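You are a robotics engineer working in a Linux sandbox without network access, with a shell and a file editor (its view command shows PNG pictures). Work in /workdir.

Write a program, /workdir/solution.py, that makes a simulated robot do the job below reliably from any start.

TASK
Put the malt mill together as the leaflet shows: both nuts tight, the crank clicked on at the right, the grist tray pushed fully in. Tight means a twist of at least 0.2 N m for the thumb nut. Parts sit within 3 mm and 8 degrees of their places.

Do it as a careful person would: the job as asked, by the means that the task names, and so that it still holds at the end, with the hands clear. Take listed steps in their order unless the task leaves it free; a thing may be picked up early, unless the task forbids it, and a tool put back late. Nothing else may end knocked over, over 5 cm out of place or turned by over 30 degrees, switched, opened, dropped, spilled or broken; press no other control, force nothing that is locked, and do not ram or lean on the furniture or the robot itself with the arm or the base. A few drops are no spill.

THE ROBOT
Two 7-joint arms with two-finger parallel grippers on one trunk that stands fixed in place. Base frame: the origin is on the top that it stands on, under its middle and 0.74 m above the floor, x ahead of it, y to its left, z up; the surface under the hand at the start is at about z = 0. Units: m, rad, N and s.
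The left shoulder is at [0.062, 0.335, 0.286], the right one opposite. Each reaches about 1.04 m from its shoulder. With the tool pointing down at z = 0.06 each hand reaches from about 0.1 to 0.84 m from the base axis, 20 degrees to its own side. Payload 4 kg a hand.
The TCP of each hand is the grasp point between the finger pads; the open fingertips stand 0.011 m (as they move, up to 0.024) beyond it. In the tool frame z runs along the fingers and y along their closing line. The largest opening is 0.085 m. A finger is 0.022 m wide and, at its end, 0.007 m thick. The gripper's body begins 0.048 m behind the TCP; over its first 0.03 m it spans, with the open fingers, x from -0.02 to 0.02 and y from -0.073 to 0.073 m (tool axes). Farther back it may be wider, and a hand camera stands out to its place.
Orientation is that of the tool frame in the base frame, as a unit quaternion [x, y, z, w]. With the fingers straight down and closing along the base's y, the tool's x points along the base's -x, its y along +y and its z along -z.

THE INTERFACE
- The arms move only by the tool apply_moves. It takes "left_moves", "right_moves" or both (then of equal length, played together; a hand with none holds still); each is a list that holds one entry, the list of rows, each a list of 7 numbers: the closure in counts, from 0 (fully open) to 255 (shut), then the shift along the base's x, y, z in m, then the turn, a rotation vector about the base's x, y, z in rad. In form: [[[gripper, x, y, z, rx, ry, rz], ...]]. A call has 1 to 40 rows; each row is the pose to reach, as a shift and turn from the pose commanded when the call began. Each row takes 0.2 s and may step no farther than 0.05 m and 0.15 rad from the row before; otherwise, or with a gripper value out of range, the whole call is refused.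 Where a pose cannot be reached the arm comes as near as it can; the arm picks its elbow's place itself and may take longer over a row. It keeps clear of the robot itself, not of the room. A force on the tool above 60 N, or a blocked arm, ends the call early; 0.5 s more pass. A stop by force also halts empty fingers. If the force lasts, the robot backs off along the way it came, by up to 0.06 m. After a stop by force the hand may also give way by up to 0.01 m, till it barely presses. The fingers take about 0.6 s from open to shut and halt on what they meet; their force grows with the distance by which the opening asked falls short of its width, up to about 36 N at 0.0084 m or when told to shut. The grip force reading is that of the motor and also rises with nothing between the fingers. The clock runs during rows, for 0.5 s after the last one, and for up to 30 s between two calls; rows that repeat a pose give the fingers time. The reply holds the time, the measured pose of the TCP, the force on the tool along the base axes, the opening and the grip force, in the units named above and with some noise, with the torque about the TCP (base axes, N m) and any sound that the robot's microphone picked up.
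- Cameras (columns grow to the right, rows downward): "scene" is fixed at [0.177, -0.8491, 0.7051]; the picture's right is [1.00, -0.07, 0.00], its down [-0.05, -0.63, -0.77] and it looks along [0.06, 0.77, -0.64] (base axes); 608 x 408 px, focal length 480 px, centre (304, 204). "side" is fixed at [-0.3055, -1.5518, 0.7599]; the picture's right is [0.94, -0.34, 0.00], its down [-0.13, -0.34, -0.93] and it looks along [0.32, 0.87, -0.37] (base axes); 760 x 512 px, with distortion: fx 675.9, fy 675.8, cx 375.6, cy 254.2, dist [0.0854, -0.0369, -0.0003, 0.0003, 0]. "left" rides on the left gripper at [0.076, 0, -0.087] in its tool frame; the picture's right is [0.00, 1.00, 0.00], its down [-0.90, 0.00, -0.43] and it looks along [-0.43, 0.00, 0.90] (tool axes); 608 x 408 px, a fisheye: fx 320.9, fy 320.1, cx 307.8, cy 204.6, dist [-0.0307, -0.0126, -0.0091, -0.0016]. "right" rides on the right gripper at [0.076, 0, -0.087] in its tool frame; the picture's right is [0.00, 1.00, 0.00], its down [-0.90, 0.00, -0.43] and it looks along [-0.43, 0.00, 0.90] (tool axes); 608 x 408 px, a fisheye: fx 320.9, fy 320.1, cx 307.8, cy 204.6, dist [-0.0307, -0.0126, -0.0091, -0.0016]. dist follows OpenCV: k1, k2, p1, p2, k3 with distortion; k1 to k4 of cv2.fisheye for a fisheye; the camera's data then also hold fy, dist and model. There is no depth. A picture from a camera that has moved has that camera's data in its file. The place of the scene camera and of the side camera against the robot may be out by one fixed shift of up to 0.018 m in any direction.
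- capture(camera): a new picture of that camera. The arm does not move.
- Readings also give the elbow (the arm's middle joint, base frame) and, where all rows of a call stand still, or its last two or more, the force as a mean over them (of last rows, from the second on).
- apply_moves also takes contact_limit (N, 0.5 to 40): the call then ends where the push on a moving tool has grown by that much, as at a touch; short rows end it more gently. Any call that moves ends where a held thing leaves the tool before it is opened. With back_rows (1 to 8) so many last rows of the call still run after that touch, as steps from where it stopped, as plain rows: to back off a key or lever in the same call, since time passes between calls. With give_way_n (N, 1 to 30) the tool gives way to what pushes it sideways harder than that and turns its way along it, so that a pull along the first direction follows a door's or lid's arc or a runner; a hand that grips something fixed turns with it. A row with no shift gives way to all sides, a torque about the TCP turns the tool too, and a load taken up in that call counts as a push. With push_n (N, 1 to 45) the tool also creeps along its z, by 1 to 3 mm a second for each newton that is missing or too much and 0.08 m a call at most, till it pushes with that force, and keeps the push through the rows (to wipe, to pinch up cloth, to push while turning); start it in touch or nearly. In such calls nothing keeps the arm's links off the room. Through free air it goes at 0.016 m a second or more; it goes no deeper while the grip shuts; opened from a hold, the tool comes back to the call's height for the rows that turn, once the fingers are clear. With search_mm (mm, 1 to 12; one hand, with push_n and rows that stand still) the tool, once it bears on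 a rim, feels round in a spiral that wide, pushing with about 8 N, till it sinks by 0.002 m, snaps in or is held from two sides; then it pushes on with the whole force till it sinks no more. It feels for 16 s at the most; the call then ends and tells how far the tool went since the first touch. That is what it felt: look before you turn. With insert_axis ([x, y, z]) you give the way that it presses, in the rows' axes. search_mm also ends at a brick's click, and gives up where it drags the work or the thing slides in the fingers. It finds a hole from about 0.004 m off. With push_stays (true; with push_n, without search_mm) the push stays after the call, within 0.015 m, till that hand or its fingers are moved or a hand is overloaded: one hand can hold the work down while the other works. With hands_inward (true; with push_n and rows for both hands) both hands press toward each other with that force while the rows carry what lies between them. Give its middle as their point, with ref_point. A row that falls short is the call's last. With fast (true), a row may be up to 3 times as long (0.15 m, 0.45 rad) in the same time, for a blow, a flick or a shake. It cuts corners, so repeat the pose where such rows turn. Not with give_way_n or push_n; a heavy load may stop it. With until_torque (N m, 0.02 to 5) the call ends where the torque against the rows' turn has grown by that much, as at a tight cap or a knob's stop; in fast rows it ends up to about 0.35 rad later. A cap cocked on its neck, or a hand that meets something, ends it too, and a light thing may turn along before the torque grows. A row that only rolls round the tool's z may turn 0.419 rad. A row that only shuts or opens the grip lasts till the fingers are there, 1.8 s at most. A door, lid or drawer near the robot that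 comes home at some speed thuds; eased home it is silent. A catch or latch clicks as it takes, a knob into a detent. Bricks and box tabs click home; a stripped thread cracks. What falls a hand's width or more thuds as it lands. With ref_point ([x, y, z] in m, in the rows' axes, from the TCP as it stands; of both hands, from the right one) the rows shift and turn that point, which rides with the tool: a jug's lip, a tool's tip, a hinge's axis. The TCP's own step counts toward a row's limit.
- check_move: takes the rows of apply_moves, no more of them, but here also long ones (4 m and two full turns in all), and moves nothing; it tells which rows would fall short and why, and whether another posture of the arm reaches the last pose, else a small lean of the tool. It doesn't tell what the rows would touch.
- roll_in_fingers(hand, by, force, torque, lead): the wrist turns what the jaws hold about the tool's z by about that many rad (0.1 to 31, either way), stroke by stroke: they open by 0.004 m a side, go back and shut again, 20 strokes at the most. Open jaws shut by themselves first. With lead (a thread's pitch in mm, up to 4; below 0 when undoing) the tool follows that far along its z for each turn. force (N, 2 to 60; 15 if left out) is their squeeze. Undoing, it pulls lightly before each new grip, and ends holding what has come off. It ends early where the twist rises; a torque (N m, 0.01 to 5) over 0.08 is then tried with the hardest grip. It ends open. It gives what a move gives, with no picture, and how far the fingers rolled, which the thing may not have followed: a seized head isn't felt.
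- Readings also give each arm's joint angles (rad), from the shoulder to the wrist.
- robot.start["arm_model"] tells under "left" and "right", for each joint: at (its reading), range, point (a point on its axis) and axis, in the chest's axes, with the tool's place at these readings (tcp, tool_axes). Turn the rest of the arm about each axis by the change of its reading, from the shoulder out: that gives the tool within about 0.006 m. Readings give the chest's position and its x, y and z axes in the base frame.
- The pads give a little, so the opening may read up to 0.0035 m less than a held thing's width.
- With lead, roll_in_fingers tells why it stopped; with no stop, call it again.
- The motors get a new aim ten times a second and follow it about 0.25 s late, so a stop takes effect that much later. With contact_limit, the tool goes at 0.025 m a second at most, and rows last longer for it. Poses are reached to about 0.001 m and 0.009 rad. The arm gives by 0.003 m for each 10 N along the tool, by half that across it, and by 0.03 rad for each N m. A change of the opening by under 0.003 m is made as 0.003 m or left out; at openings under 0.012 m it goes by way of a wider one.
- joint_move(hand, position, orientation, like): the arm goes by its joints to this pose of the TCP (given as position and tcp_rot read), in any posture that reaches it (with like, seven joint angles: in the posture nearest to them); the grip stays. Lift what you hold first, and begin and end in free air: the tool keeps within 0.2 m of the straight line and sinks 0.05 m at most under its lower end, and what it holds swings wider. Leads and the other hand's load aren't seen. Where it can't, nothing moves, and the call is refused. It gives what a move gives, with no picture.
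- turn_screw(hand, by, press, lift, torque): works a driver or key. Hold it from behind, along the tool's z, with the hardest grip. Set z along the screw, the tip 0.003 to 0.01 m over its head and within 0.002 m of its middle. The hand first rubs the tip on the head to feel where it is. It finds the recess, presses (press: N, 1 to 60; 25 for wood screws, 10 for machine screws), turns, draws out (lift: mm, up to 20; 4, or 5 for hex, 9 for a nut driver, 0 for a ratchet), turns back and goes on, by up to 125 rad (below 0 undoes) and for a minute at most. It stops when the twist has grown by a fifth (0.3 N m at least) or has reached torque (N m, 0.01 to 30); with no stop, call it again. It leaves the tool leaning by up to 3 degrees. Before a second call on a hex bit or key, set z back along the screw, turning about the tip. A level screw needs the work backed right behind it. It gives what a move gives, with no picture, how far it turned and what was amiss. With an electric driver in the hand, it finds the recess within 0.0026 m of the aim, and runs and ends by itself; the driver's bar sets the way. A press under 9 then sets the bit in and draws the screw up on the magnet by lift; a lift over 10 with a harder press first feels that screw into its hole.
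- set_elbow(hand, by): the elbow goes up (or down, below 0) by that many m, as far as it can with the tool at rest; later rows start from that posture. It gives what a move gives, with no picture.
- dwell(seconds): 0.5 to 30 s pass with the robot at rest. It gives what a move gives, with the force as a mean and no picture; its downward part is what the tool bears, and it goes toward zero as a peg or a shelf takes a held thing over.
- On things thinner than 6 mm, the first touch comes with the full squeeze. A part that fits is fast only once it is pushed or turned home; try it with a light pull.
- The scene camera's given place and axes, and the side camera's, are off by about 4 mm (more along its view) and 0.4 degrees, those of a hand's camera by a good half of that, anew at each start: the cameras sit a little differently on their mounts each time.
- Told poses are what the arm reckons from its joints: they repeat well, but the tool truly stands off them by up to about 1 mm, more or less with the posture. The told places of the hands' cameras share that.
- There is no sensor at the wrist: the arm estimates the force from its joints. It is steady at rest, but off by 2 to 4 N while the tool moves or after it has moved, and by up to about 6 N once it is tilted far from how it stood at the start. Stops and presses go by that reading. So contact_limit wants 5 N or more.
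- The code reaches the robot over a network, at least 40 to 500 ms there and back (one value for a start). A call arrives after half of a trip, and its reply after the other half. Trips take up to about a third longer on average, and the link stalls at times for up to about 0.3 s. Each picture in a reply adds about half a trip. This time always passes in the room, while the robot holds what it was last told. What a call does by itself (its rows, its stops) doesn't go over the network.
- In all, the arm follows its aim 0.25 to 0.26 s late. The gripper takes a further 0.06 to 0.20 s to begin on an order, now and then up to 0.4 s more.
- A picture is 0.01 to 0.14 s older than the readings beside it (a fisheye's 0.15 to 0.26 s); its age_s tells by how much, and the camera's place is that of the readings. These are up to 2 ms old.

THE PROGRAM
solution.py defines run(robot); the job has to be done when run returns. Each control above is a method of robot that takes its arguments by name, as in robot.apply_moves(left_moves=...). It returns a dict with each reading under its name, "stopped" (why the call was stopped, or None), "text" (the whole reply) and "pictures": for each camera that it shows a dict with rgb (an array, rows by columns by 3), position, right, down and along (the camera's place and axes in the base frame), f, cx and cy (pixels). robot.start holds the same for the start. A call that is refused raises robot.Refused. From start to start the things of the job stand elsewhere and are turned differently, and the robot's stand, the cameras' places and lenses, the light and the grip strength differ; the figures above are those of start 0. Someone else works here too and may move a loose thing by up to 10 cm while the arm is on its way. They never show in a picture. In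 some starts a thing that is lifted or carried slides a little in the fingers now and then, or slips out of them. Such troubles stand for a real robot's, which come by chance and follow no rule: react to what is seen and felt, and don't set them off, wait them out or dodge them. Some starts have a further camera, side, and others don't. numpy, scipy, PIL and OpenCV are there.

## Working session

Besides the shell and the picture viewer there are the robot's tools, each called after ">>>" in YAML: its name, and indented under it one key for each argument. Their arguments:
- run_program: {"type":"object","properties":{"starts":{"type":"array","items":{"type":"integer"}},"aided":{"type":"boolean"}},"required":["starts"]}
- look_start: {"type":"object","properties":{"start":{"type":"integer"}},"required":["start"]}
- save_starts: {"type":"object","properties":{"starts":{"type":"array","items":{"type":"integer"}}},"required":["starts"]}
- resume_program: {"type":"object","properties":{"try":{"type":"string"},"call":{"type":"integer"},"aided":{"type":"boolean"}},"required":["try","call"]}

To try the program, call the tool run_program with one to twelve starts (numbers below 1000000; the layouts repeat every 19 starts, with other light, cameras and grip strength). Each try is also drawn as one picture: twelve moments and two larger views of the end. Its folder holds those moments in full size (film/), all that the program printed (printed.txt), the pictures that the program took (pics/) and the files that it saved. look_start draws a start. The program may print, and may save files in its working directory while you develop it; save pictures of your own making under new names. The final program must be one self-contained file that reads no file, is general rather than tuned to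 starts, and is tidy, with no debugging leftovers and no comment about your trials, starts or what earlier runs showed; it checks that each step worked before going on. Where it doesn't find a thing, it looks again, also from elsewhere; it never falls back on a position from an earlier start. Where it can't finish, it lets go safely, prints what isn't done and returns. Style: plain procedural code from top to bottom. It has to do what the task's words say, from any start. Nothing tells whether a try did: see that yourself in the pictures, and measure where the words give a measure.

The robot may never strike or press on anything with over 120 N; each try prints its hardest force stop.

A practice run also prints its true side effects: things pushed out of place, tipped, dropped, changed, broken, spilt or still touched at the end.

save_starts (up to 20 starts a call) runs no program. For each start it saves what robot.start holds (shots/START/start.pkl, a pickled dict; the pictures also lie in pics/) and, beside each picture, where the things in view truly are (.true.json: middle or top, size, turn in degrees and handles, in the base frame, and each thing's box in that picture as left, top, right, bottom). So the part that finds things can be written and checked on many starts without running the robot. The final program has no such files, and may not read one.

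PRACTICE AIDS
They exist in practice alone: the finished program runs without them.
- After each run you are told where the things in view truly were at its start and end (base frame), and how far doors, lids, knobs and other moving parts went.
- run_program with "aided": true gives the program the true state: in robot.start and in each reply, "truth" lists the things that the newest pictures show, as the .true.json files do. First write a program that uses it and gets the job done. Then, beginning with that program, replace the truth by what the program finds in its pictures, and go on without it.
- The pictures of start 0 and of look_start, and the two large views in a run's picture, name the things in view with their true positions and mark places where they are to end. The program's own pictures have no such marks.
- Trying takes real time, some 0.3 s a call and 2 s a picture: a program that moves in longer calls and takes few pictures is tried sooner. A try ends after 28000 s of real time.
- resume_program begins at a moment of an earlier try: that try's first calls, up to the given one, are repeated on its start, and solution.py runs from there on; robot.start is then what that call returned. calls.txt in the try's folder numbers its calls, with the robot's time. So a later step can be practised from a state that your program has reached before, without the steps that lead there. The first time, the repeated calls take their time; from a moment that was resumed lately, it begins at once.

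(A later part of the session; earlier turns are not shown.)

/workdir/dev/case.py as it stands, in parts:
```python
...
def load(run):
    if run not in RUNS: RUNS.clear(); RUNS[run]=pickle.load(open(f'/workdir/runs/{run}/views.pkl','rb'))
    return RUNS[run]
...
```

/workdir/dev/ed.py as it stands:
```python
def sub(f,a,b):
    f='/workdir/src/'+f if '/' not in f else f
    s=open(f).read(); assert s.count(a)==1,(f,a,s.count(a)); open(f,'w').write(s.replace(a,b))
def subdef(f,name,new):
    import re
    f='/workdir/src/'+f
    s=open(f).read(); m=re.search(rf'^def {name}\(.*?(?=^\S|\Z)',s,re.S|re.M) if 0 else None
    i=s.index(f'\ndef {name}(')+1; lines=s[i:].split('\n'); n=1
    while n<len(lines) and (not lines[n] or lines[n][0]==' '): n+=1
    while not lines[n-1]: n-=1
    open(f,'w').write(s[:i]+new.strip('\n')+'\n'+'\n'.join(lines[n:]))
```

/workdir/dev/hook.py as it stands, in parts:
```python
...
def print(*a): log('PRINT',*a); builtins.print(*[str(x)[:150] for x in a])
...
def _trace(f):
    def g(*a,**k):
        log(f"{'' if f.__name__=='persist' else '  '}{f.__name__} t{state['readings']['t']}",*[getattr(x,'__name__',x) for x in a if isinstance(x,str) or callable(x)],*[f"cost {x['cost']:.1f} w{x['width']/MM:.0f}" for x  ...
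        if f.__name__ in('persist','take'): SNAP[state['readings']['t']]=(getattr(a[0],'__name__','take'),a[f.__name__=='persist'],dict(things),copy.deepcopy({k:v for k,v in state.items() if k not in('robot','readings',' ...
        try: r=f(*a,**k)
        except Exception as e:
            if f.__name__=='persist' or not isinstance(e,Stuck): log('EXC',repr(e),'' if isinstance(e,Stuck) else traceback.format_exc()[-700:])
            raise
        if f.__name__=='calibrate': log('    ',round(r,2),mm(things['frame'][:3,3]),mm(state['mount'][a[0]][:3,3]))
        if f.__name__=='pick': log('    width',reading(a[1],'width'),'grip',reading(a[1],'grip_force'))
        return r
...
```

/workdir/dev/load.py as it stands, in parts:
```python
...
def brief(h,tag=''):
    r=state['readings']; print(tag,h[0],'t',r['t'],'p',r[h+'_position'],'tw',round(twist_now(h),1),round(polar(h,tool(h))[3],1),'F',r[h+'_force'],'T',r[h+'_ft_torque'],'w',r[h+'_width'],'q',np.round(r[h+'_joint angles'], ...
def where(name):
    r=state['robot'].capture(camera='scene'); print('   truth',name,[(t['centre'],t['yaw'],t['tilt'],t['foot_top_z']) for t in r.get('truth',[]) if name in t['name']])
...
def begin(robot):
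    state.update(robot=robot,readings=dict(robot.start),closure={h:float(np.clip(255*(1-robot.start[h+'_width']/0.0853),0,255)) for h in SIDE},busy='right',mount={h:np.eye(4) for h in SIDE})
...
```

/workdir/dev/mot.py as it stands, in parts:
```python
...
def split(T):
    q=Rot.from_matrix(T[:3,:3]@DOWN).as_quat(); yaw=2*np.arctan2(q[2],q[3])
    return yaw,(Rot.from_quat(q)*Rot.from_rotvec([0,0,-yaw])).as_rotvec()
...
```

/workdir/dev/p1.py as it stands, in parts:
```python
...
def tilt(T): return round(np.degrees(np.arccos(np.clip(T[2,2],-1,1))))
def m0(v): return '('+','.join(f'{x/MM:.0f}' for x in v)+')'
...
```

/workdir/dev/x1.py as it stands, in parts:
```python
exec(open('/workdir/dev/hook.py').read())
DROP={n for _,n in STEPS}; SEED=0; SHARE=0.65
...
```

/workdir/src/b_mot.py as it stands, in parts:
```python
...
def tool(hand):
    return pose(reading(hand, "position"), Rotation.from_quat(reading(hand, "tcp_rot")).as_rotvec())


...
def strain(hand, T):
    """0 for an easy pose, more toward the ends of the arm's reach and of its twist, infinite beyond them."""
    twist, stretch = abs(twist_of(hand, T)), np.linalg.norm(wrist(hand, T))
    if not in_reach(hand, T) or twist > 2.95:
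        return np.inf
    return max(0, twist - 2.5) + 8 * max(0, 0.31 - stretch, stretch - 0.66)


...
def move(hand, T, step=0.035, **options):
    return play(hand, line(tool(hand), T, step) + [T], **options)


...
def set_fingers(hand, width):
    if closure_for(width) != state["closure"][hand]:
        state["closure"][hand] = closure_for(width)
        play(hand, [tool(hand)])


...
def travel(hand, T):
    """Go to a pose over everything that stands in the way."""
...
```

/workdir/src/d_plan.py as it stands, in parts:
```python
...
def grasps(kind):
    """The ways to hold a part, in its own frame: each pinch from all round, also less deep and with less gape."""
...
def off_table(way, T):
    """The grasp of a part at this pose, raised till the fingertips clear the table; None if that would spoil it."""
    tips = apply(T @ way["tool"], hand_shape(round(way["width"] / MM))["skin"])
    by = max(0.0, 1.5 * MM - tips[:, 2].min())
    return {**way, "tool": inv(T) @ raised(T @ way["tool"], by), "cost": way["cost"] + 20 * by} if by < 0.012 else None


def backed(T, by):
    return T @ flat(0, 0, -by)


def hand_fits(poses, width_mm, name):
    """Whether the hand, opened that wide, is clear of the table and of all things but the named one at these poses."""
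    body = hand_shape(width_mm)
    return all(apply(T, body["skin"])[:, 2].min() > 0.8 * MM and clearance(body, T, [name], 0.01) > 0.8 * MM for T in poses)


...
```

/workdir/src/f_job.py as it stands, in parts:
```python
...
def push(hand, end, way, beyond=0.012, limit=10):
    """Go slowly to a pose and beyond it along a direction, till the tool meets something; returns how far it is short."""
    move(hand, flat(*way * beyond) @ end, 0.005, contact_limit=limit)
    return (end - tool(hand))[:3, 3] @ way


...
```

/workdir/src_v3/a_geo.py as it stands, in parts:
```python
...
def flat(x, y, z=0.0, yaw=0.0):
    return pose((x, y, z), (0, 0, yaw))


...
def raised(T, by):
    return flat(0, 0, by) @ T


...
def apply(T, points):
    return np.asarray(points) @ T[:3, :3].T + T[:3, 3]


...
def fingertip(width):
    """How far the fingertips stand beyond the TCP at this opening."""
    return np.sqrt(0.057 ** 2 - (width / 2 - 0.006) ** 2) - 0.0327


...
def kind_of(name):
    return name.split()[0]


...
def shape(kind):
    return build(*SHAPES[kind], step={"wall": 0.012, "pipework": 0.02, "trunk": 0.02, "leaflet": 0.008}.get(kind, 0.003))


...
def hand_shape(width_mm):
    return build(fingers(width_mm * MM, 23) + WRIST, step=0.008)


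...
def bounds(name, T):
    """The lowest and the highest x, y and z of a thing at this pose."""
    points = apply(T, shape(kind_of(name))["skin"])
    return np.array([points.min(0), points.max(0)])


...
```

>>> run_program:
  starts: [132,133,134,135,136,137]
  aided: true

```text
start 132: the program ran to its end; ended at 1423 s after 683 calls; force stops 0; side effects: mill hopper is still touched; picture: runs/029_start132/film.png
truly, at the start (base frame, m): fluted roller middle [0.396, -0.341, 0.023], turned 180.0 degrees; crush plate middle [0.215, -0.21, 0.032], turned -90.0 degrees; bearing cap middle [0.17, -0.116, 0.006], turned -74.0 degrees; bearing cap middle [0.353, -0.21, 0.006], turned -14.0 degrees; hopper middle [0.474, 0.253, 0.042], turned 120.0 degrees; finger guard middle [0.296, 0.112, 0.014], turned 102.0 degrees; grist tray middle [0.339, -0.451, 0.02], turned -88.0 degrees; thumb nut middle [0.229, -0.035, 0.007], turned -178.0 degrees; thumb nut middle [0.201, 0.061, 0.007], turned -169.0 degrees; crank middle [0.25, -0.32, 0.011], turned 9.0 degrees; leaflet middle [0.571, -0.103, 0.133], turned -91.0 degrees; drilled pipe middle [0.342, -0.544, 0.017], turned -90.0 degrees; drilled pipe middle [0.342, -0.594, 0.017], turned -90.0 degrees; drilled pipe middle [0.342, -0.644, 0.017], turned -90.0 degrees; leaflet middle [0.558, -0.82, 0.133], turned -90.0 degrees; stop end middle [0.22, -0.545, 0.019], turned -90.0 degrees
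truly, at the end (base frame, m): fluted roller middle [0.347, -0.09, 0.092], turned 180.0 degrees; crush plate middle [0.368, -0.08, 0.096], turned -90.0 degrees; bearing cap middle [0.347, -0.121, 0.104], turned -90.0 degrees; bearing cap middle [0.347, -0.04, 0.104], turned 90.0 degrees; hopper middle [0.37, -0.08, 0.153], turned -89.0 degrees; finger guard middle [0.371, -0.079, 0.189], turned 90.0 degrees; grist tray middle [0.339, -0.451, 0.02], turned -88.0 degrees; thumb nut middle [0.326, -0.04, 0.123], turned 164.0 degrees; thumb nut middle [0.326, -0.12, 0.123], turned -178.0 degrees; crank middle [0.347, -0.173, 0.059], turned 82.0 degrees; leaflet middle [0.571, -0.103, 0.133], turned -91.0 degrees; stop end middle [0.22, -0.545, 0.019], turned -90.0 degrees; drilled pipe middle [0.342, -0.544, 0.017], turned -90.0 degrees; stop end middle [0.22, -0.595, 0.019], turned -90.0 degrees; drilled pipe middle [0.342, -0.594, 0.017], turned -90.0 degrees
crank: it does not click
crank: the right hand has no clear way
crank: the right hand has no clear way
FAILED crank
tray: the right hand has no clear way
tray: the right hand has no clear way
tray: the right hand has no clear way
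tray: the right hand has no clear way
FAILED tray
The mill is put together.
the right hand has no clear way
the right hand has no clear way

start 133: the program ran to its end; ended at 1389 s after 704 calls; force stops 0; side effects: mill hopper was dropped, not set down; mill roller was dropped, not set down; mill plate was dropped, not set down; picture: runs/029_start133/film.png
truly, at the start (base frame, m): fluted roller middle [0.446, -0.291, 0.023], turned 180.0 degrees; crush plate middle [0.265, -0.16, 0.032], turned -90.0 degrees; bearing cap middle [0.197, -0.031, 0.006], turned -168.0 degrees; bearing cap middle [0.251, 0.018, 0.006], turned 22.0 degrees; hopper middle [0.47, 0.31, 0.042], turned 47.0 degrees; finger guard middle [0.159, 0.21, 0.014], turned -167.0 degrees; grist tray middle [0.298, -0.414, 0.02], turned -94.0 degrees; thumb nut middle [0.271, 0.09, 0.007], turned 48.0 degrees; thumb nut middle [0.381, 0.106, 0.007], turned 142.0 degrees; crank middle [0.431, -0.155, 0.011], turned 18.0 degrees; leaflet middle [0.593, 0.008, 0.133], turned -89.0 degrees
truly, at the end (base frame, m): fluted roller middle [0.397, -0.04, 0.092], turned 180.0 degrees; crush plate middle [0.418, -0.031, 0.096], turned 90.0 degrees; bearing cap middle [0.397, -0.07, 0.104], turned -90.0 degrees; bearing cap middle [0.397, 0.01, 0.104], turned 90.0 degrees; hopper middle [0.495, 0.013, 0.058], turned 90.0 degrees; finger guard middle [0.159, 0.21, 0.014], turned -167.0 degrees; grist tray middle [0.385, -0.031, 0.024], turned -90.0 degrees; thumb nut middle [0.376, 0.01, 0.123], turned 30.0 degrees; thumb nut middle [0.376, -0.07, 0.123], turned -32.0 degrees; crank middle [0.397, -0.117, 0.062], turned 2.0 degrees; stop end middle [0.27, -0.595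, 0.019], turned -90.0 degrees; stop end middle [0.27, -0.545, 0.019], turned -90.0 degrees; stop end middle [0.27, -0.495, 0.019], turned -90.0 degrees; drilled pipe middle [0.392, -0.594, 0.017], turned -90.0 degrees; drilled pipe middle [0.392, -0.544, 0.017], turned -90.0 degrees; drilled pipe middle [0.392, -0.494, 0.017], turned -90.0 degrees
hopper: no hand can take it
FAILED hopper
The mill is put together.

start 134: the program ran to its end; ended at 1129 s after 561 calls; force stops 0; side effects: mill keep0 was dropped, not set down; mill keep1 was dropped, not set down; mill plate was dropped, not set down; picture: runs/029_start134/film.png
truly, at the start (base frame, m): fluted roller middle [0.446, -0.191, 0.023], turned 180.0 degrees; crush plate middle [0.265, -0.06, 0.032], turned -90.0 degrees; bearing cap middle [0.196, -0.03, 0.006], turned 91.0 degrees; bearing cap middle [0.374, 0.226, 0.006], turned -82.0 degrees; hopper middle [0.357, 0.406, 0.042], turned -50.0 degrees; finger guard middle [0.083, 0.179, 0.014], turned 36.0 degrees; grist tray middle [0.375, -0.203, 0.02], turned 5.0 degrees; thumb nut middle [0.311, 0.236, 0.007], turned 88.0 degrees; thumb nut middle [0.266, 0.05, 0.007], turned 137.0 degrees; crank middle [0.243, -0.161, 0.011], turned 9.0 degrees; leaflet middle [0.602, 0.117, 0.133], turned -96.0 degrees; drilled pipe middle [0.392, -0.394, 0.017], turned -90.0 degrees; stop end middle [0.27, -0.395, 0.019], turned -90.0 degrees; drilled pipe middle [0.392, -0.444, 0.017], turned -90.0 degrees
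truly, at the end (base frame, m): fluted roller middle [0.397, 0.06, 0.092], turned 0.0 degrees; crush plate middle [0.418, 0.069, 0.096], turned -90.0 degrees; bearing cap middle [0.334, 0.106, 0.008], turned -157.0 degrees; bearing cap middle [0.397, 0.11, 0.104], turned -90.0 degrees; hopper middle [0.357, 0.406, 0.042], turned -50.0 degrees; finger guard middle [0.083, 0.179, 0.014], turned 36.0 degrees; grist tray middle [0.383, 0.071, 0.032], turned -90.0 degrees; thumb nut middle [0.311, 0.236, 0.007], turned 88.0 degrees; thumb nut middle [0.268, 0.05, 0.007], turned 136.0 degrees; crank middle [0.396, -0.017, 0.062], turned 180.0 degrees; stop end middle [0.27, -0.495, 0.019], turned -90.0 degrees; stop end middle [0.27, -0.445, 0.019], turned -90.0 degrees; drilled pipe middle [0.392, -0.494, 0.017], turned -90.0 degrees; four-way tee middle [0.431, -0.67, 0.022], turned -90.0 degrees; stop end middle [0.27, -0.395, 0.019], turned -90.0 degrees; drilled pipe middle [0.392, -0.444, 0.017], turned -90.0 degrees
cap 1: it does not go in
cap 1: the left hand has no clear way
cap 1: the left hand has no clear way
FAILED cap 1
tray: it does not sit on its seat
The mill is put together.

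start 135: the program ran to its end; ended at 971 s after 485 calls; force stops 0; side effects: none; picture: runs/029_start135/film.png
truly, at the start (base frame, m): fluted roller middle [0.446, -0.241, 0.023], turned 180.0 degrees; crush plate middle [0.265, -0.11, 0.032], turned -90.0 degrees; bearing cap middle [0.201, 0.318, 0.006], turned -90.0 degrees; bearing cap middle [0.246, -0.013, 0.006], turned 35.0 degrees; hopper middle [0.558, 0.267, 0.042], turned -107.0 degrees; finger guard middle [0.401, 0.287, 0.014], turned -4.0 degrees; grist tray middle [0.275, -0.331, 0.02], turned -65.0 degrees; thumb nut middle [0.31, 0.153, 0.007], turned 130.0 degrees; thumb nut middle [0.455, 0.136, 0.007], turned -57.0 degrees; crank middle [0.36, -0.165, 0.011], turned -15.0 degrees; leaflet middle [0.626, -0.048, 0.133], turned -93.0 degrees
truly, at the end (base frame, m): fluted roller middle [0.397, 0.01, 0.092], turned -180.0 degrees; crush plate middle [0.34, -0.075, 0.003], turned -92.0 degrees; bearing cap middle [0.398, 0.06, 0.104], turned -90.0 degrees; bearing cap middle [0.359, 0.017, 0.013], turned 41.0 degrees; hopper middle [0.558, 0.267, 0.042], turned -107.0 degrees; finger guard middle [0.401, 0.287, 0.014], turned -4.0 degrees; grist tray middle [0.384, 0.02, 0.041], turned -90.0 degrees; thumb nut middle [0.31, 0.153, 0.007], turned 130.0 degrees; thumb nut middle [0.455, 0.136, 0.007], turned -57.0 degrees; crank middle [0.397, -0.067, 0.062], turned 176.0 degrees; stop end middle [0.27, -0.545, 0.019], turned -90.0 degrees; stop end middle [0.27, -0.495, 0.019], turned -90.0 degrees; drilled pipe middle [0.392, -0.544, 0.017], turned -90.0 degrees; stop end middle [0.27, -0.445, 0.019], turned -90.0 degrees; drilled pipe middle [0.392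, -0.494, 0.017], turned -90.0 degrees; drilled pipe middle [0.392, -0.444, 0.017], turned -90.0 degrees
plate: no hand can take it
FAILED plate
cap 1: no hand can take it
FAILED cap 1
tray: it does not sit on its seat
The mill is put together.

start 136: the program ran to its end; ended at 1689 s after 868 calls; force stops 0; side effects: none; picture: runs/029_start136/film.png
truly, at the start (base frame, m): fluted roller middle [0.446, -0.191, 0.023], turned 180.0 degrees; crush plate middle [0.265, -0.06, 0.032], turned -90.0 degrees; bearing cap middle [0.238, 0.262, 0.006], turned 134.0 degrees; bearing cap middle [0.37, 0.183, 0.006], turned -63.0 degrees; hopper middle [0.154, 0.153, 0.042], turned 96.0 degrees; finger guard middle [0.343, 0.421, 0.014], turned -50.0 degrees; grist tray middle [0.359, -0.278, 0.02], turned 9.0 degrees; thumb nut middle [0.454, 0.288, 0.007], turned 103.0 degrees; thumb nut middle [0.395, 0.26, 0.007], turned 33.0 degrees; crank middle [0.183, -0.058, 0.011], turned -34.0 degrees; leaflet middle [0.601, 0.015, 0.133], turned -91.0 degrees
truly, at the end (base frame, m): fluted roller middle [0.397, 0.06, 0.092], turned 180.0 degrees; crush plate middle [0.418, 0.07, 0.096], turned 90.0 degrees; bearing cap middle [0.397, 0.11, 0.104], turned 90.0 degrees; bearing cap middle [0.397, 0.03, 0.104], turned -90.0 degrees; hopper middle [0.417, 0.07, 0.152], turned 90.0 degrees; finger guard middle [0.417, 0.071, 0.188], turned -91.0 degrees; grist tray middle [0.385, 0.071, 0.024], turned -90.0 degrees; thumb nut middle [0.376, 0.03, 0.123], turned 159.0 degrees; thumb nut middle [0.376, 0.11, 0.123], turned 26.0 degrees; crank middle [0.397, -0.017, 0.062], turned 174.0 degrees; stop end middle [0.27, -0.495, 0.019], turned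 -90.0 degrees; stop end middle [0.27, -0.445, 0.019], turned -90.0 degrees; drilled pipe middle [0.392, -0.494, 0.017], turned -90.0 degrees; four-way tee middle [0.431, -0.67, 0.022], turned -90.0 degrees; stop end middle [0.27, -0.395, 0.019], turned -90.0 degrees; drilled pipe middle [0.392, -0.444, 0.017], turned -90.0 degrees
The mill is put together.

start 137: the program ran to its end; ended at 1804 s after 749 calls; force stops 0; side effects: none; picture: runs/029_start137/film.png
truly, at the start (base frame, m): fluted roller middle [0.446, -0.191, 0.023], turned 180.0 degrees; crush plate middle [0.265, -0.06, 0.032], turned -90.0 degrees; bearing cap middle [0.558, 0.366, 0.006], turned -8.0 degrees; bearing cap middle [0.36, -0.038, 0.006], turned 75.0 degrees; hopper middle [0.309, 0.163, 0.042], turned -170.0 degrees; finger guard middle [0.186, 0.432, 0.014], turned -76.0 degrees; grist tray middle [0.119, -0.121, 0.02], turned -175.0 degrees; thumb nut middle [0.215, 0.259, 0.007], turned -90.0 degrees; thumb nut middle [0.157, 0.159, 0.007], turned -87.0 degrees; crank middle [0.34, -0.164, 0.011], turned -22.0 degrees; leaflet middle [0.628, -0.009, 0.133], turned -88.0 degrees; drilled pipe middle [0.392, -0.394, 0.017], turned -90.0 degrees; stop end middle [0.27, -0.395, 0.019], turned -90.0 degrees; drilled pipe middle [0.392, -0.444, 0.017], turned -90.0 degrees
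truly, at the end (base frame, m): fluted roller middle [0.397, 0.06, 0.092], turned 180.0 degrees; crush plate middle [0.418, 0.07, 0.096], turned 90.0 degrees; bearing cap middle [0.491, 0.168, 0.006], turned 46.0 degrees; bearing cap middle [0.373, 0.09, 0.035], turned -166.0 degrees; hopper middle [0.309, 0.163, 0.042], turned -170.0 degrees; finger guard middle [0.186, 0.432, 0.014], turned -76.0 degrees; grist tray middle [0.276, -0.239, 0.02], turned -90.0 degrees; thumb nut middle [0.215, 0.259, 0.007], turned -90.0 degrees; thumb nut middle [0.157, 0.159, 0.007], turned -87.0 degrees; crank middle [0.396, -0.017, 0.062], turned 180.0 degrees; stop end middle [0.27, -0.395, 0.019], turned -90.0 degrees; stop end middle [0.27, -0.445, 0.019], turned -90.0 degrees; drilled pipe middle [0.392, -0.394, 0.017], turned -90.0 degrees; stop end middle [0.27, -0.495, 0.019], turned -90.0 degrees; drilled pipe middle [0.392, -0.444, 0.017], turned -90.0 degrees; drilled pipe middle [0.392, -0.494, 0.017], turned -90.0 degrees
cap 1: no hand can take it
FAILED cap 1
cap 2: no hand can take it
FAILED cap 2
crank: the fingers did not close on it as they should
tray: no grasp serves for its seat
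time is up
```

```bash
cd /workdir; for s in 132 133 134 135 136 137; do echo == $s; grep -E "DROP|PRINT|FINDER|EXC|choose.*None|set_down" runs/029_start$s/log.txt | grep -v slipped | sed -e 's/  */ /g' -e 's/ cpu.*None/ None/' -e 's/set_down.*/set_down/' | paste -sd';' | sed 's/;DROP/\nDROP/g' | cut -c1-330; done
```

```text
== 132
DROP roller way row 11/14 from (347,-79,137);FINDER ok 90
DROP plate lift row 3/5 from (215,-210,34);FINDER ok 0
DROP cap 1 way row 9/18 from (357,-121,160);FINDER ok 180
DROP cap 2 lift row 1/5 from (171,-115,15);FINDER ok 0
DROP nut 1 lift row 2/5 from (229,-34,25);FINDER ok 0
DROP nut 2 lift row 2/5 from (202,62,25);FINDER ok 0
DROP hopper lift row 3/5 from (474,253,30);FINDER ok 0
DROP guard way row 0/18 from (297,112,40);FINDER ok 0
DROP crank way row 5/11 from (306,-217,91);FINDER ok 90;PRINT crank: it does not click; set_down;PRINT crank: the right hand has no clear way; set_down;PRINT crank: the right hand has no clear way;PRINT FAILED crank; set_down;PRINT tray: the right hand has no clear way; set_down;PRINT tray: the right hand has no clear way; set_d
== 133
DROP roller way row 10/14 from (402,-39,157);FINDER ok 61; choose roller of 1 None; set_down
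DROP plate way row 6/13 from (359,-92,160);FINDER ok 180; choose plate of 2 None; choose plate of 224 None; choose plate of 192 None; set_down; choose plate of 2 None; set_down
DROP cap 1 lift row 1/5 from (252,18,15);FINDER ok 0
DROP cap 2 lift row 1/5 from (198,-30,15);FINDER ok 0
DROP nut 1 lift row 1/5 from (271,90,15);FINDER ok 0
DROP nut 2 way row 4/14 from (383,98,120);FINDER ok 180; choose nut 2 of 8 None; set_down
DROP hopper way row 12/16 from (423,-18,160);FINDER ok 114; choose hopper of 2 None; choose hopper of 224 None; choose hopper of 192 None; choose hopper of 224 None; choose hopper of 224 None;PRINT hopper: no hand can take it;PRINT FAILED hopper; choose tray of 1 None; set_down
DROP tray way row 18/21 from (202,0,40);FINDER ok 0;PRINT The mill is put together.
== 134
DROP roller way row 3/14 from (443,-121,97);FINDER ok 90; choose roller of 1 None; set_down
DROP plate way row 5/12 from (339,8,140);FINDER ok 0
DROP cap 1 way row 8/13 from (376,84,160);FINDER ok 0;PRINT cap 1: it does not go in; set_down;PRINT cap 1: the left hand has no clear way; set_down;PRINT cap 1: the left hand has no clear way;PRINT FAILED cap 1; set_down
DROP cap 2 way row 18/33 from (385,160,163);FINDER ok 180
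DROP crank way row 0/12 from (208,-136,51);FINDER ok 90
DROP tray way row 21/44 from (319,-113,40);FINDER ok 0;PRINT tray: it does not sit on its seat;PRINT The mill is put together.
== 135
DROP roller lift row 3/5 from (446,-230,52);FINDER ok 90
DROP plate way row 4/12 from (314,-65,120);FINDER ok 90; choose plate of 2 None; choose plate of 224 None; choose plate of 96 None; choose plate of 224 None; choose plate of 224 None;PRINT plate: no hand can take it;PRINT FAILED plate
DROP cap 1 way row 22/36 from (350,28,160);FINDER ok 90; choose cap 1 of 8 None; choose cap 1 of 160 None; choose cap 1 of 96 None; choose cap 1 of 160 None; choose cap 1 of 160 None;PRINT cap 1: no hand can take it;PRINT FAILED cap 1
DROP cap 2 lift row 3/5 from (202,318,30);FINDER ok 0
DROP crank way row 0/9 from (339,-127,51);FINDER ok 90; choose tray of 1 None
DROP tray lift row 1/5 from (285,-325,15);FINDER ok 0;PRINT tray: it does not sit on its seat;PRINT The mill is put together.
== 136
DROP roller lift row 2/5 from (446,-180,48);FINDER ok 90
DROP plate way row 3/12 from (306,-20,100);FINDER ok 90; choose plate of 2 None; set_down; choose plate of 2 None; set_down
DROP cap 1 lift row 3/5 from (238,261,30);FINDER ok 0
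DROP cap 2 way row 17/32 from (407,89,164);FINDER ok 90; choose cap 2 of 4 None; set_down
DROP nut 1 lift row 1/5 from (396,260,15);FINDER ok 0
DROP nut 2 way row 5/14 from (443,170,120);FINDER WRONG (398,157,7) 180; choose nut 2 of 8 None; set_down
DROP hopper lift row 2/5 from (155,153,25);FINDER ok 0
DROP guard way row 9/19 from (431,246,200);FINDER ok 0
DROP crank way row 9/14 from (369,-26,111);FINDER ok 90
DROP tray lift row 2/5 from (356,-266,25);FINDER ok 0;PRINT The mill is put together.
== 137
DROP roller way row 0/14 from (447,-181,57);FINDER ok 90
DROP plate lift row 3/5 from (265,-61,34);FINDER ok 0
DROP cap 1 way row 7/13 from (390,49,160);FINDER MISSED (373,90,35) 90; choose cap 1 of 8 None; choose cap 1 of 160 None; choose cap 1 of 96 None; choose cap 1 of 160 None; choose cap 1 of 160 None;PRINT cap 1: no hand can take it;PRINT FAILED cap 1
DROP cap 2 way row 9/18 from (478,187,100);FINDER MISSED (373,90,35) 90; choose cap 2 of 8 None; choose cap 2 of 160 None; choose cap 2 of 96 None; choose cap 2 of 160 None; choose cap 2 of 160 None;PRINT cap 2: no hand can take it;PRINT FAILED cap 2;PRINT crank: the fingers did not close on it as they should;FINDER ok 90
DROP crank way row 4/13 from (344,-95,51);FINDER ok 90; choose tray of 1 None; choose tray of 256 None
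DROP tray lift row 2/5 from (121,-134,25);FINDER ok 0; choose tray of 1 None; choose tray of 256 None; set_down; choose tray of 1 None; choose tray of 256 None; set_down; choose tray of 1 None; choose tray of 256 None; set_down; choose tray of 1 None; choose tray of 256 None; set_down; choose tray of 1 None; choose tray of 256 N
```

```bash
cd /workdir; grep -A32 "DROP crank" runs/029_start132/log.txt | cut -c1-200 | sed 's/ q\[.*\]//' ; echo; grep -A36 "DROP cap 1" runs/029_start134/log.txt | cut -c1-200| sed 's/ q\[.*\]//'; echo;  grep -A10 "DROP nut 2" runs/029_start136/log.txt | cut -c1-200| sed 's/ q\[.*\]//'
```

```text
DROP crank way row 5/11 from (306,-217,91)
PRINT crank: it slipped out of the fingers
  free_hand t1293.8
  find_again t1297.2 crank
    suspects [118, 119, 120, 121, 122, 123] ['(313,-188,11)', '(322,-222,11)', '(347,-79,90)']
    closely [124, 125, 126] (313,-188,11) 0.45 ('(311,-187,11)', 180) cpu 8
    truth [([0.311, -0.188, 0.011], 15.0, 90)]
FINDER ok 90
  take t1351.9 crank
  choose crank of 6 cpu 3.4 checks 2 ('right', 'lean', 25, 32, 'to', '(347.1,-134.2,91.5)', 169)
  pick t1375.4 crank right cost 0.6 w21
    fit crank v[127] b0.55 d(-0.1,-0.9,0.0) r(0.0,0.0,0.1) at(290.6,-225.8,10.9)
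    apply t1389.7 r p(343.8,-177.5,32.1) F[-0.6, 1.2, -0.6] w39.2 {} 
    width 0.0216 grip 35.2
  bring t1392.7 right
    fit crank v[128] b0.50 d(0.4,-0.2,-0.4) r(-0.4,-0.1,-0.3) at(347.1,-165.5,91.8)
    fit frame v[128] b0.68 d(0.1,-1.2,-0.2) r(0.0,0.0,0.1) at(347.4,-80.5,-0.2)
    apply t1409.3 r p(278.6,-168.0,99.6) F[-0.6, -2.1, -0.6] w21.6 {} touch
    apply t1411.3 r p(278.0,-166.6,99.3) F[1.4, -3.7, -1.5] w21.6 {} touch
    apply t1413.4 r p(278.4,-163.3,98.3) F[2.4, -1.5, -2.3] w21.6 {} touch
    apply t1415.7 r p(278.6,-160.8,97.7) F[2.0, -2.0, -1.7] w21.6 {} touch
PRINT crank: it does not click
  free_hand t1415.7
  set_down t1415.7 right
  bring t1415.7 right
PRINT crank: the right hand has no clear way
  free_hand t1415.7
  set_down t1415.7 right
  bring t1415.7 right
PRINT crank: the right hand has no clear way
PRINT FAILED crank
  free_hand t1415.7
  set_down t1415.7 right

DROP cap 1 way row 8/13 from (376,84,160)
PRINT cap 1: it slipped out of the fingers
  free_hand t493.6
  find_again t496.5 cap 1
    suspects [50, 51, 52, 53, 54, 55] ['(245,-52,9)', '(356,69,6)', '(397,69,90)']
    closely [56, 57, 58] (245,-52,9) 0.0 ('(239,-70,9)', 90) cpu 6
    closely [59, 60, 61] (356,69,6) 0.55 ('(355,68,10)', 3) cpu 6
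    truth [([0.355, 0.069, 0.01], 118.0, 0), ([0.374, 0.226, 0.006], -82.0, 0)]
FINDER ok 0
  take t586.5 cap 1
  choose cap 1 of 4 cpu 2.7 checks 2 ('left', 'lean', 34, 34, 'to', '(396.9,29.3,98.0)', 0)
  pick t586.5 cap 1 left cost 1.8 w18
    fit cap 1 v[62] b0.59 d(0.9,0.1,0.0) r(-0.0,-0.0,-0.2) at(356.5,67.7,3.9)
    apply t609.6 l p(327.7,53.5,30.8) F[-1.9, 0.9, -0.3] w36.4 {} 
    width 0.018 grip 36.2
  bring t612.3 left
    fit cap 1 v[63] b0.27 d(-3.5,0.4,-2.4) r(-0.3,-1.9,-0.8) at(395.3,28.1,143.1)
    fit frame v[63] b0.55 d(0.7,-0.0,0.0) r(0.0,0.0,0.1) at(397.6,69.3,0.0)
    fit cap 1 v[64] b0.25 d(-0.9,0.4,-1.5) r(-0.3,-1.9,-1.0) at(398.3,30.1,141.6)
    fit frame v[64] b0.53 d(0.6,0.1,0.2) r(0.0,0.0,0.2) at(397.4,69.4,0.2)
    apply t623.8 l p(366.5,29.3,164.1) F[2.6, 0.0, 1.1] w18.0 {} touch
    apply t634.9 l p(368.0,29.7,164.2) F[-3.2, 0.8, 0.2] w18.0} stopped in row 2 (left hand)
       ['the left tool went since the first touch: [0.0013, 0.0003, 0.0001]', 'stopped in row 2 (left hand): it sank and bears again, or is held from two sides; the commanded pose is now the measured 
  bring t635.9 left
    fit cap 1 v[65] b0.32 d(0.5,0.4,-0.4) r(-0.4,0.5,-0.2) at(398.2,29.9,140.5)
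    fit frame v[65] b0.53 d(0.8,0.0,-0.1) r(0.0,0.0,0.1) at(397.7,69.4,-0.1)
    apply t642.4 l p(365.8,28.8,164.2) F[0.3, 0.0, 0.5] w18.0 {} touch
    apply t650.2 l p(367.4,27.3,163.1) F[-1.0, 0.4, 0.1] w18.0} stopped in row 2 (left hand
       ['the left tool went since the first touch: [0.0015, -0.0023, -0.001]', 'stopped in row 2 (left hand): it sank and bears again, or is held from two sides; the commanded pose is now the measured
  bring t651.4 left
    fit cap 1 v[66] b0.31 d(1.0,0.1,-0.4) r(-0.1,1.1,-0.2) at(396.5,28.5,140.7)
    fit frame v[66] b0.54 d(0.7,-0.2,-0.2) r(0.0,0.0,0.1) at(397.6,69.2,-0.2)
    apply t657.6 l p(366.3,30.2,163.2) F[-2.9, 1.1, 2.2] w18.0 {} touch
    apply t666.1 l p(364.3,29.4,163.4) F[-3.8, 0.4, 0.5] w18.0} stopped in row 2 (left han
       ['the left tool went since the first touch: [-0.0022, -0.0005, 0.0002]', 'stopped in row 2 (left hand): it sank and bears again, or is held from two sides; the commanded pose is now the measure
PRINT cap 1: it does not go in
  free_hand t667.1

DROP nut 2 way row 5/14 from (443,170,120)
PRINT nut 2: it slipped out of the fingers
  free_hand t918.4
  find_again t921.4 nut 2
    suspects [87, 88, 89, 90, 91, 92] ['(398,157,7)', '(436,88,12)', '(451,-225,13)', '(397,70,90)']
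    closely [93, 94, 95] (398,157,7) 0.46 ('(398,157,7)', 0) cpu 5
    truth [([0.398, 0.157, 0.007], 96.0, 180), ([0.376, 0.11, 0.123], 26.0, 0)]
FINDER WRONG (398,157,7) 180
    closely [96, 97, 98] (398,157,7) 0.49 ('(398,157,7)', 180) cpu 5
  take t1017.3 nut 2
  choose nut 2 of 8 cpu 0.1 checks 0 None
```

```bash
cd /workdir; cat > dev/p4.py <<'E'
# why no plan at a logged take: p4.py run name [index]
exec(open('/workdir/dev/p1.py').read().split("if __name__")[0])
from collections import Counter
def snap(run,name,k=-1):
    global NAME
    V,S,C=pickle.load(open(f'/workdir/runs/{run}/views.pkl','rb')); NAME=name
    s=[s for s in S.values() if s[0]=='take' and s[1]==name][k]
    things.clear(); things.update(s[2]); state.update(s[3]); state.update(readings=rd,load=None)
def why(name):
    T=things[name]; C=Counter(); good=[]
    print(name,tilt(T),m0(bounds(name,T).mean(0)),'rel',m0(bounds(name,T).mean(0)-things['frame'][:3,3]))
    for way in grasps(kind_of(name)):
        if -(T[2,:3]@way['tool'][:3,2])<=0.5: continue
        w=off_table(way,T); k=round(way['width']/MM)
        if w is None: C[k,'table']+=1; continue
        take=T@w['tool']; poses=[backed(take,by) for by in (0,.02,.05,.09)]; b=hand_shape(w['open'])
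        if not all(gap(b,at,shape(kind_of(name)),T,0.01)>0.8*MM for at in poses): C[k,'self']+=1; continue
        g=min([(gap(b,at,shape(kind_of(o)),U,0.01),o) for at in poses for o,U in things.items() if o!=name]+[(apply(at,b['skin'])[:,2].min(),'table') for at in poses])
        if g[0]<0.8*MM: C[k,g[1]]+=1; continue
        if all(strain(h,take)+strain(h,poses[-1])==np.inf for h in SIDE): C[k,'reach']+=1; continue
        good.append(w)
    print('  ',dict(C),'good',len(good),Counter((round(w['width']/MM),round((180-tilt(T@w['tool']))/15)*15) for w in good))
if __name__=='__main__':
    snap(sys.argv[1],sys.argv[2],*map(int,sys.argv[3:])); why(sys.argv[2])
E
python3 dev/p4.py 029_start133 hopper; python3 dev/p4.py 029_start135 plate; python3 dev/p4.py 029_start135 'cap 1'; python3 - <<'E'
import cv2,glob
a=[cv2.imread(sorted(glob.glob(f'/workdir/runs/029_start{s}/film/*'))[-1]) for s in (132,133,135)]
print([x.shape for x in a],sorted(glob.glob('/workdir/runs/029_start132/film/*')))
E
```

```text
hopper 0 (470,311,42) rel (73,340,42)
   {(2, 'wall'): 105, (2, 'self'): 104, (2, 'reach'): 38, (2, 'leaflet'): 15, (36, 'self'): 158, (36, 'table'): 16, (36, 'wall'): 1} good 443 Counter({(2, 30): 196, (2, 15): 128, (2, 0): 64, (2, 45): 32, (2, 60): 22, (36, 60): 1})
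plate 0 (265,-109,32) rel (-132,-129,32)
   {(40, 'wall'): 4, (71, 'rack'): 36, (71, 'roller'): 4, (71, 'table'): 8, (5, 'reach'): 30, (5, 'rack'): 62, (5, 'cap 1'): 4, (5, 'tray'): 8} good 372 Counter({(40, 30): 64, (5, 30): 60, (5, 15): 48, (40, 15): 32, (40, 45): 32, (40, 60): 28, (5, 0): 24, (40, 0): 16, (71, 30): 16, (5, 45): 16, (71, 15): 12, (5, 60): 12, (71, 0): 8, (71, 45): 4})
cap 1 0 (247,-12,6) rel (-150,-32,6)
   {(62, 'frame'): 24, (62, 'table'): 8, (62, 'rack'): 5, (18, 'trunk'): 36, (18, 'table'): 24, (18, 'crank'): 8, (18, 'rack'): 8, (18, 'plate'): 4} good 235 Counter({(18, 15): 96, (18, 30): 48, (62, 15): 28, (18, 0): 24, (18, 45): 10, (62, 0): 8, (62, 30): 8, (62, 45): 6, (18, 60): 6, (62, 60): 1})
[(400, 640, 3), (400, 640, 3), (400, 640, 3)] ['/workdir/runs/029_start132/film/00_0s.png', '/workdir/runs/029_start132/film/01_46s.png', '/workdir/runs/029_start132/film/02_87s.png', '/workdir/runs/029_start132/film/03_150s.png', '/workdir/runs/029_start132/film/04_219s.png', '/workdir/runs/029_start132/film/05_349s.png', '/workdir/runs/029_start132/film/06_450s.png', '/workdir/runs/029_start132/film/07_624s.png', '/workdir/runs/029_start132/film/08_862s.png', '/workdir/runs/029_start132/film/09_1070s.png', '/workdir/runs/029_start132/film/10_1252s.png', '/workdir/runs/029_start132/film/11_1423s.png']
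```

```bash
cd /workdir; python3 - <<'E'
exec(open('/workdir/dev/ed.py').read())
sub('/workdir/dev/p4.py','''    s=[s for s in S.values() if s[0]=='take' and s[1]==name][k]
    things.clear(); things.update(s[2]); state.update(s[3]); state.update(readings=rd,load=None)''','''    cs=[c for c in C if c['name']==name and c['close']]; c=max(cs,key=lambda c:c['result'][0]) if k<0 else cs[k]
    things.clear(); things.update(V[c['close'][0]]['things']); things[name]=c['result'][1]; state.update(readings=rd,load=None,busy='right')
    return V,c''')
sub('/workdir/dev/hook.py','''SNAP[state['readings']['t']]=''','''SNAP[state['readings']['t'],len(SNAP)]=''')
E
python3 dev/p4.py 029_start133 hopper; python3 dev/p4.py 029_start135 plate; python3 dev/p4.py 029_start135 'cap 1'; cat > dev/pv.py <<'E'
exec(open('/workdir/dev/p4.py').read().split("if __name__")[0])
ims=[]
for run,name in zip(sys.argv[1::2],sys.argv[2::2]):
    V,c=snap(run,name); ims.append(np.hstack([cv2.resize(cv2.imdecode(V[i]['rgb'],1)[:,:,::-1],None,fx=0.75,fy=0.75) for i in (c['close']*3)[:3]]))
cv2.imwrite('/workdir/pics/v.png',np.vstack(ims))
E
python3 dev/pv.py 029_start133 hopper 029_start135 plate 029_start135 'cap 1'
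```

```text
hopper 112 (502,12,45) rel (105,41,45)
   {(2, 'self'): 514, (2, 'table'): 8, (2, 'wall'): 6, (5, 'self'): 352} good 0 Counter()
plate 90 (340,-75,3) rel (-57,-95,3)
   {(40, 'table'): 16, (40, 'frame'): 120, (40, 'roller'): 16, (40, 'wall'): 22, (40, 'leaflet'): 2, (71, 'table'): 8, (71, 'crank'): 44, (71, 'frame'): 30, (71, 'roller'): 2, (71, 'leaflet'): 4} good 0 Counter()
cap 1 86 (359,17,12) rel (-38,-3,12)
   {(62, 'table'): 8, (62, 'frame'): 52, (62, 'roller'): 24, (62, 'trunk'): 4, (12, 'table'): 24, (12, 'roller'): 69, (12, 'frame'): 143, (12, 'trunk'): 28} good 0 Counter()Traceback (most recent call last):
  File "/workdir/dev/pv.py", line 1, in <module>
    exec(open('/workdir/dev/p4.py').read().split("if __name__")[0])
    ~~~~^^^^^^^^^^^^^^^^^^^^^^^^^^^^^^^^^^^^^^^^^^^^^^^^^^^^^^^^^^^
  File "<string>", line 2
    exec(open('/workdir/dev/p1.py').read().split("
                                                 ^
SyntaxError: unterminated string literal (detected at line 2)
```

View /workdir/pics/v.png

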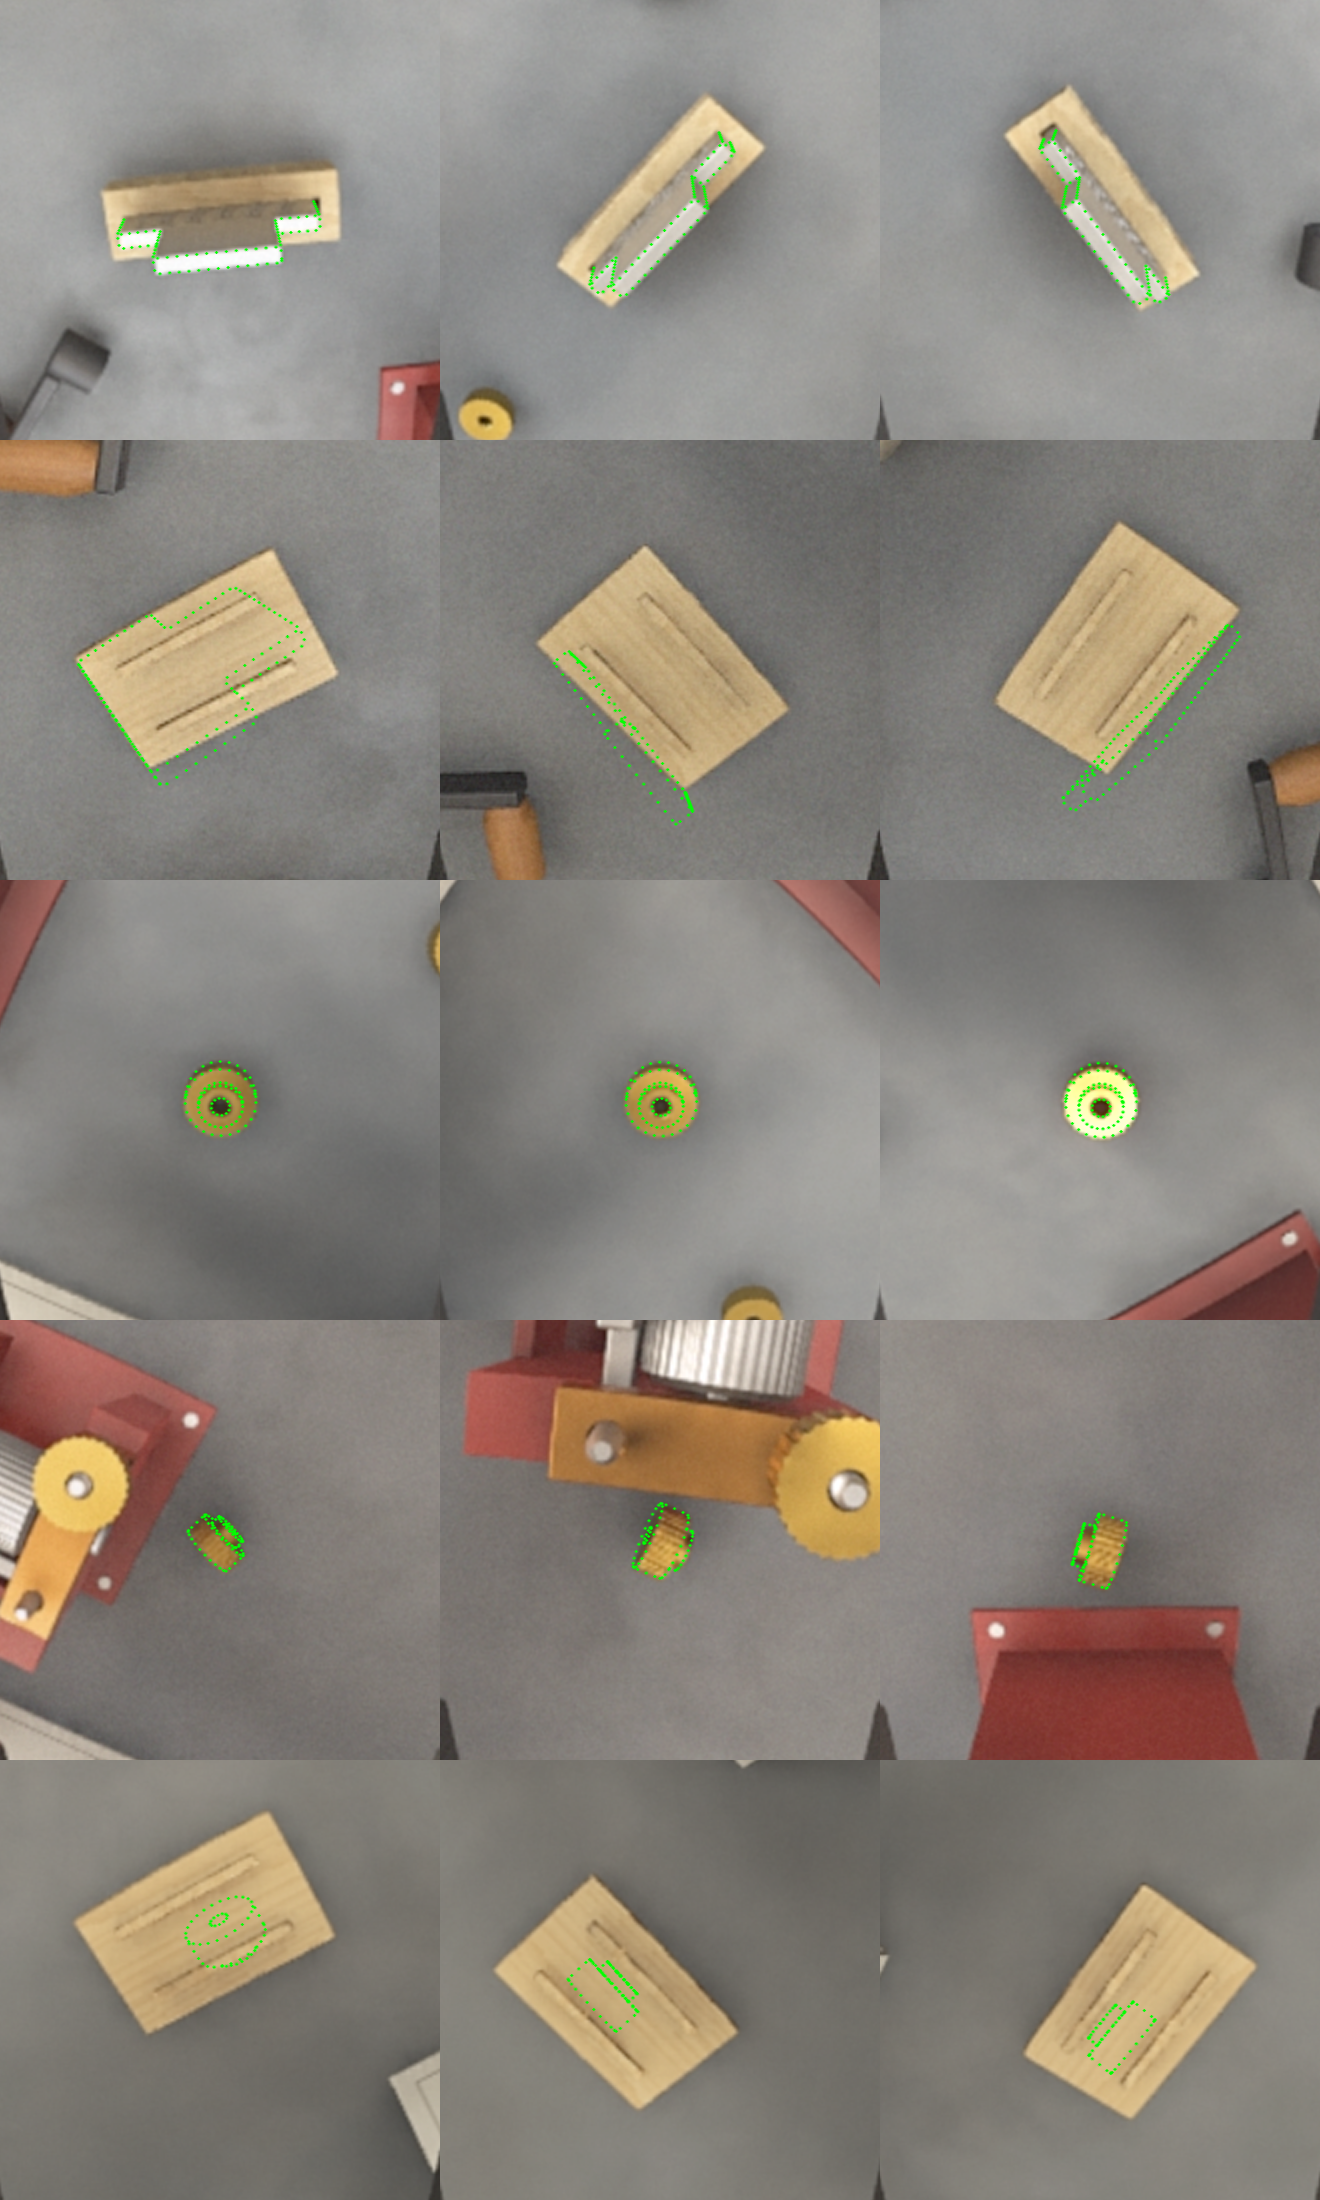

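View /workdir/runs/029_start132/film/11_1423s.png

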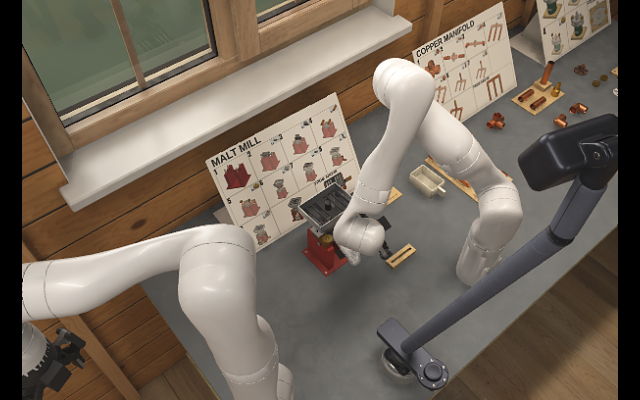

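```bash
cd /workdir; grep -A4 "FAILED cap 1" runs/029_start135/log.txt | cut -c1-120; T=$(grep -A4 "FAILED cap 1" runs/029_start135/log.txt | grep -o "free_hand t[0-9.]*" | head -1 | sed 's/.*t//'); grep -n " $T s" runs/029_start135/calls.txt
cat > solution.py <<'E'
exec(open('/workdir/dev/load.py').read())
def run(robot):
    V,S,C=pickle.load(open('/workdir/runs/029_start135/views.pkl','rb'))
    c=max([c for c in C if c['name']=='cap 1' and c['close']],key=lambda c:c['result'][0])
    begin(robot); things.update(V[c['close'][0]]['things']); things['cap 1']=c['result'][1]; state.update(load=None,busy=V[c['close'][-1]]['hand'])
    for name,d,mode in (('cap 1',np.array([-1.,0,0]),'force'),('plate',np.array([-0.7,-0.7,0]),'place')):
        pts=apply(things[name],shape(kind_of(name))['points']); top=pts[pts[:,2]>pts[:,2].max()-2*MM]
        p=top.mean(0)
        if name!='plate': p=p+0.7*(top[top[:,0].argmin()]-p)
        h=state['busy']; where(name.split()[0])
        for pitch,yaw in product((0,0.3,-0.3,0.6,-0.6,0.9,-0.9),np.arange(8)*PI/4):
            T=aim(p+[0,0,8*MM*np.sin(abs(pitch))],yaw,pitch)@flat(0,0,-fingertip(0)); up=raised(T,0.012)
            if strain(h,T)<0.5 and hand_fits([T,up,backed(up,0.03),backed(up,0.07),flat(*d*0.05)@T],0,name): break
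        else: print('none'); continue
        print(pitch,yaw); set_fingers(h,0); travel(h,backed(up,0.07)); move(h,up); print(push(h,T,-Z,0.005)); brief(h)
        T=tool(h)
        if mode=='force': move(h,flat(*d*0.05)@T,0.004,push_n=6,insert_axis=[0,0,-1])
        else: T=raised(T,-1.2*MM); move(h,T); move(h,flat(*d*0.05)@T,0.004)
        brief(h); move(h,backed(tool(h),0.07)); where(name.split()[0])
E
```

```text
PRINT FAILED cap 1
  free_hand t509.2
persist lower_in cap 2 real 430
  take t509.2 cap 2
  choose cap 2 of 4 cpu 1.5 checks 2 ('right', 'lean', 11, 11, 'to', '(397.1,59.4,98.0)', 0)
257:257 509.2 s apply_moves
```

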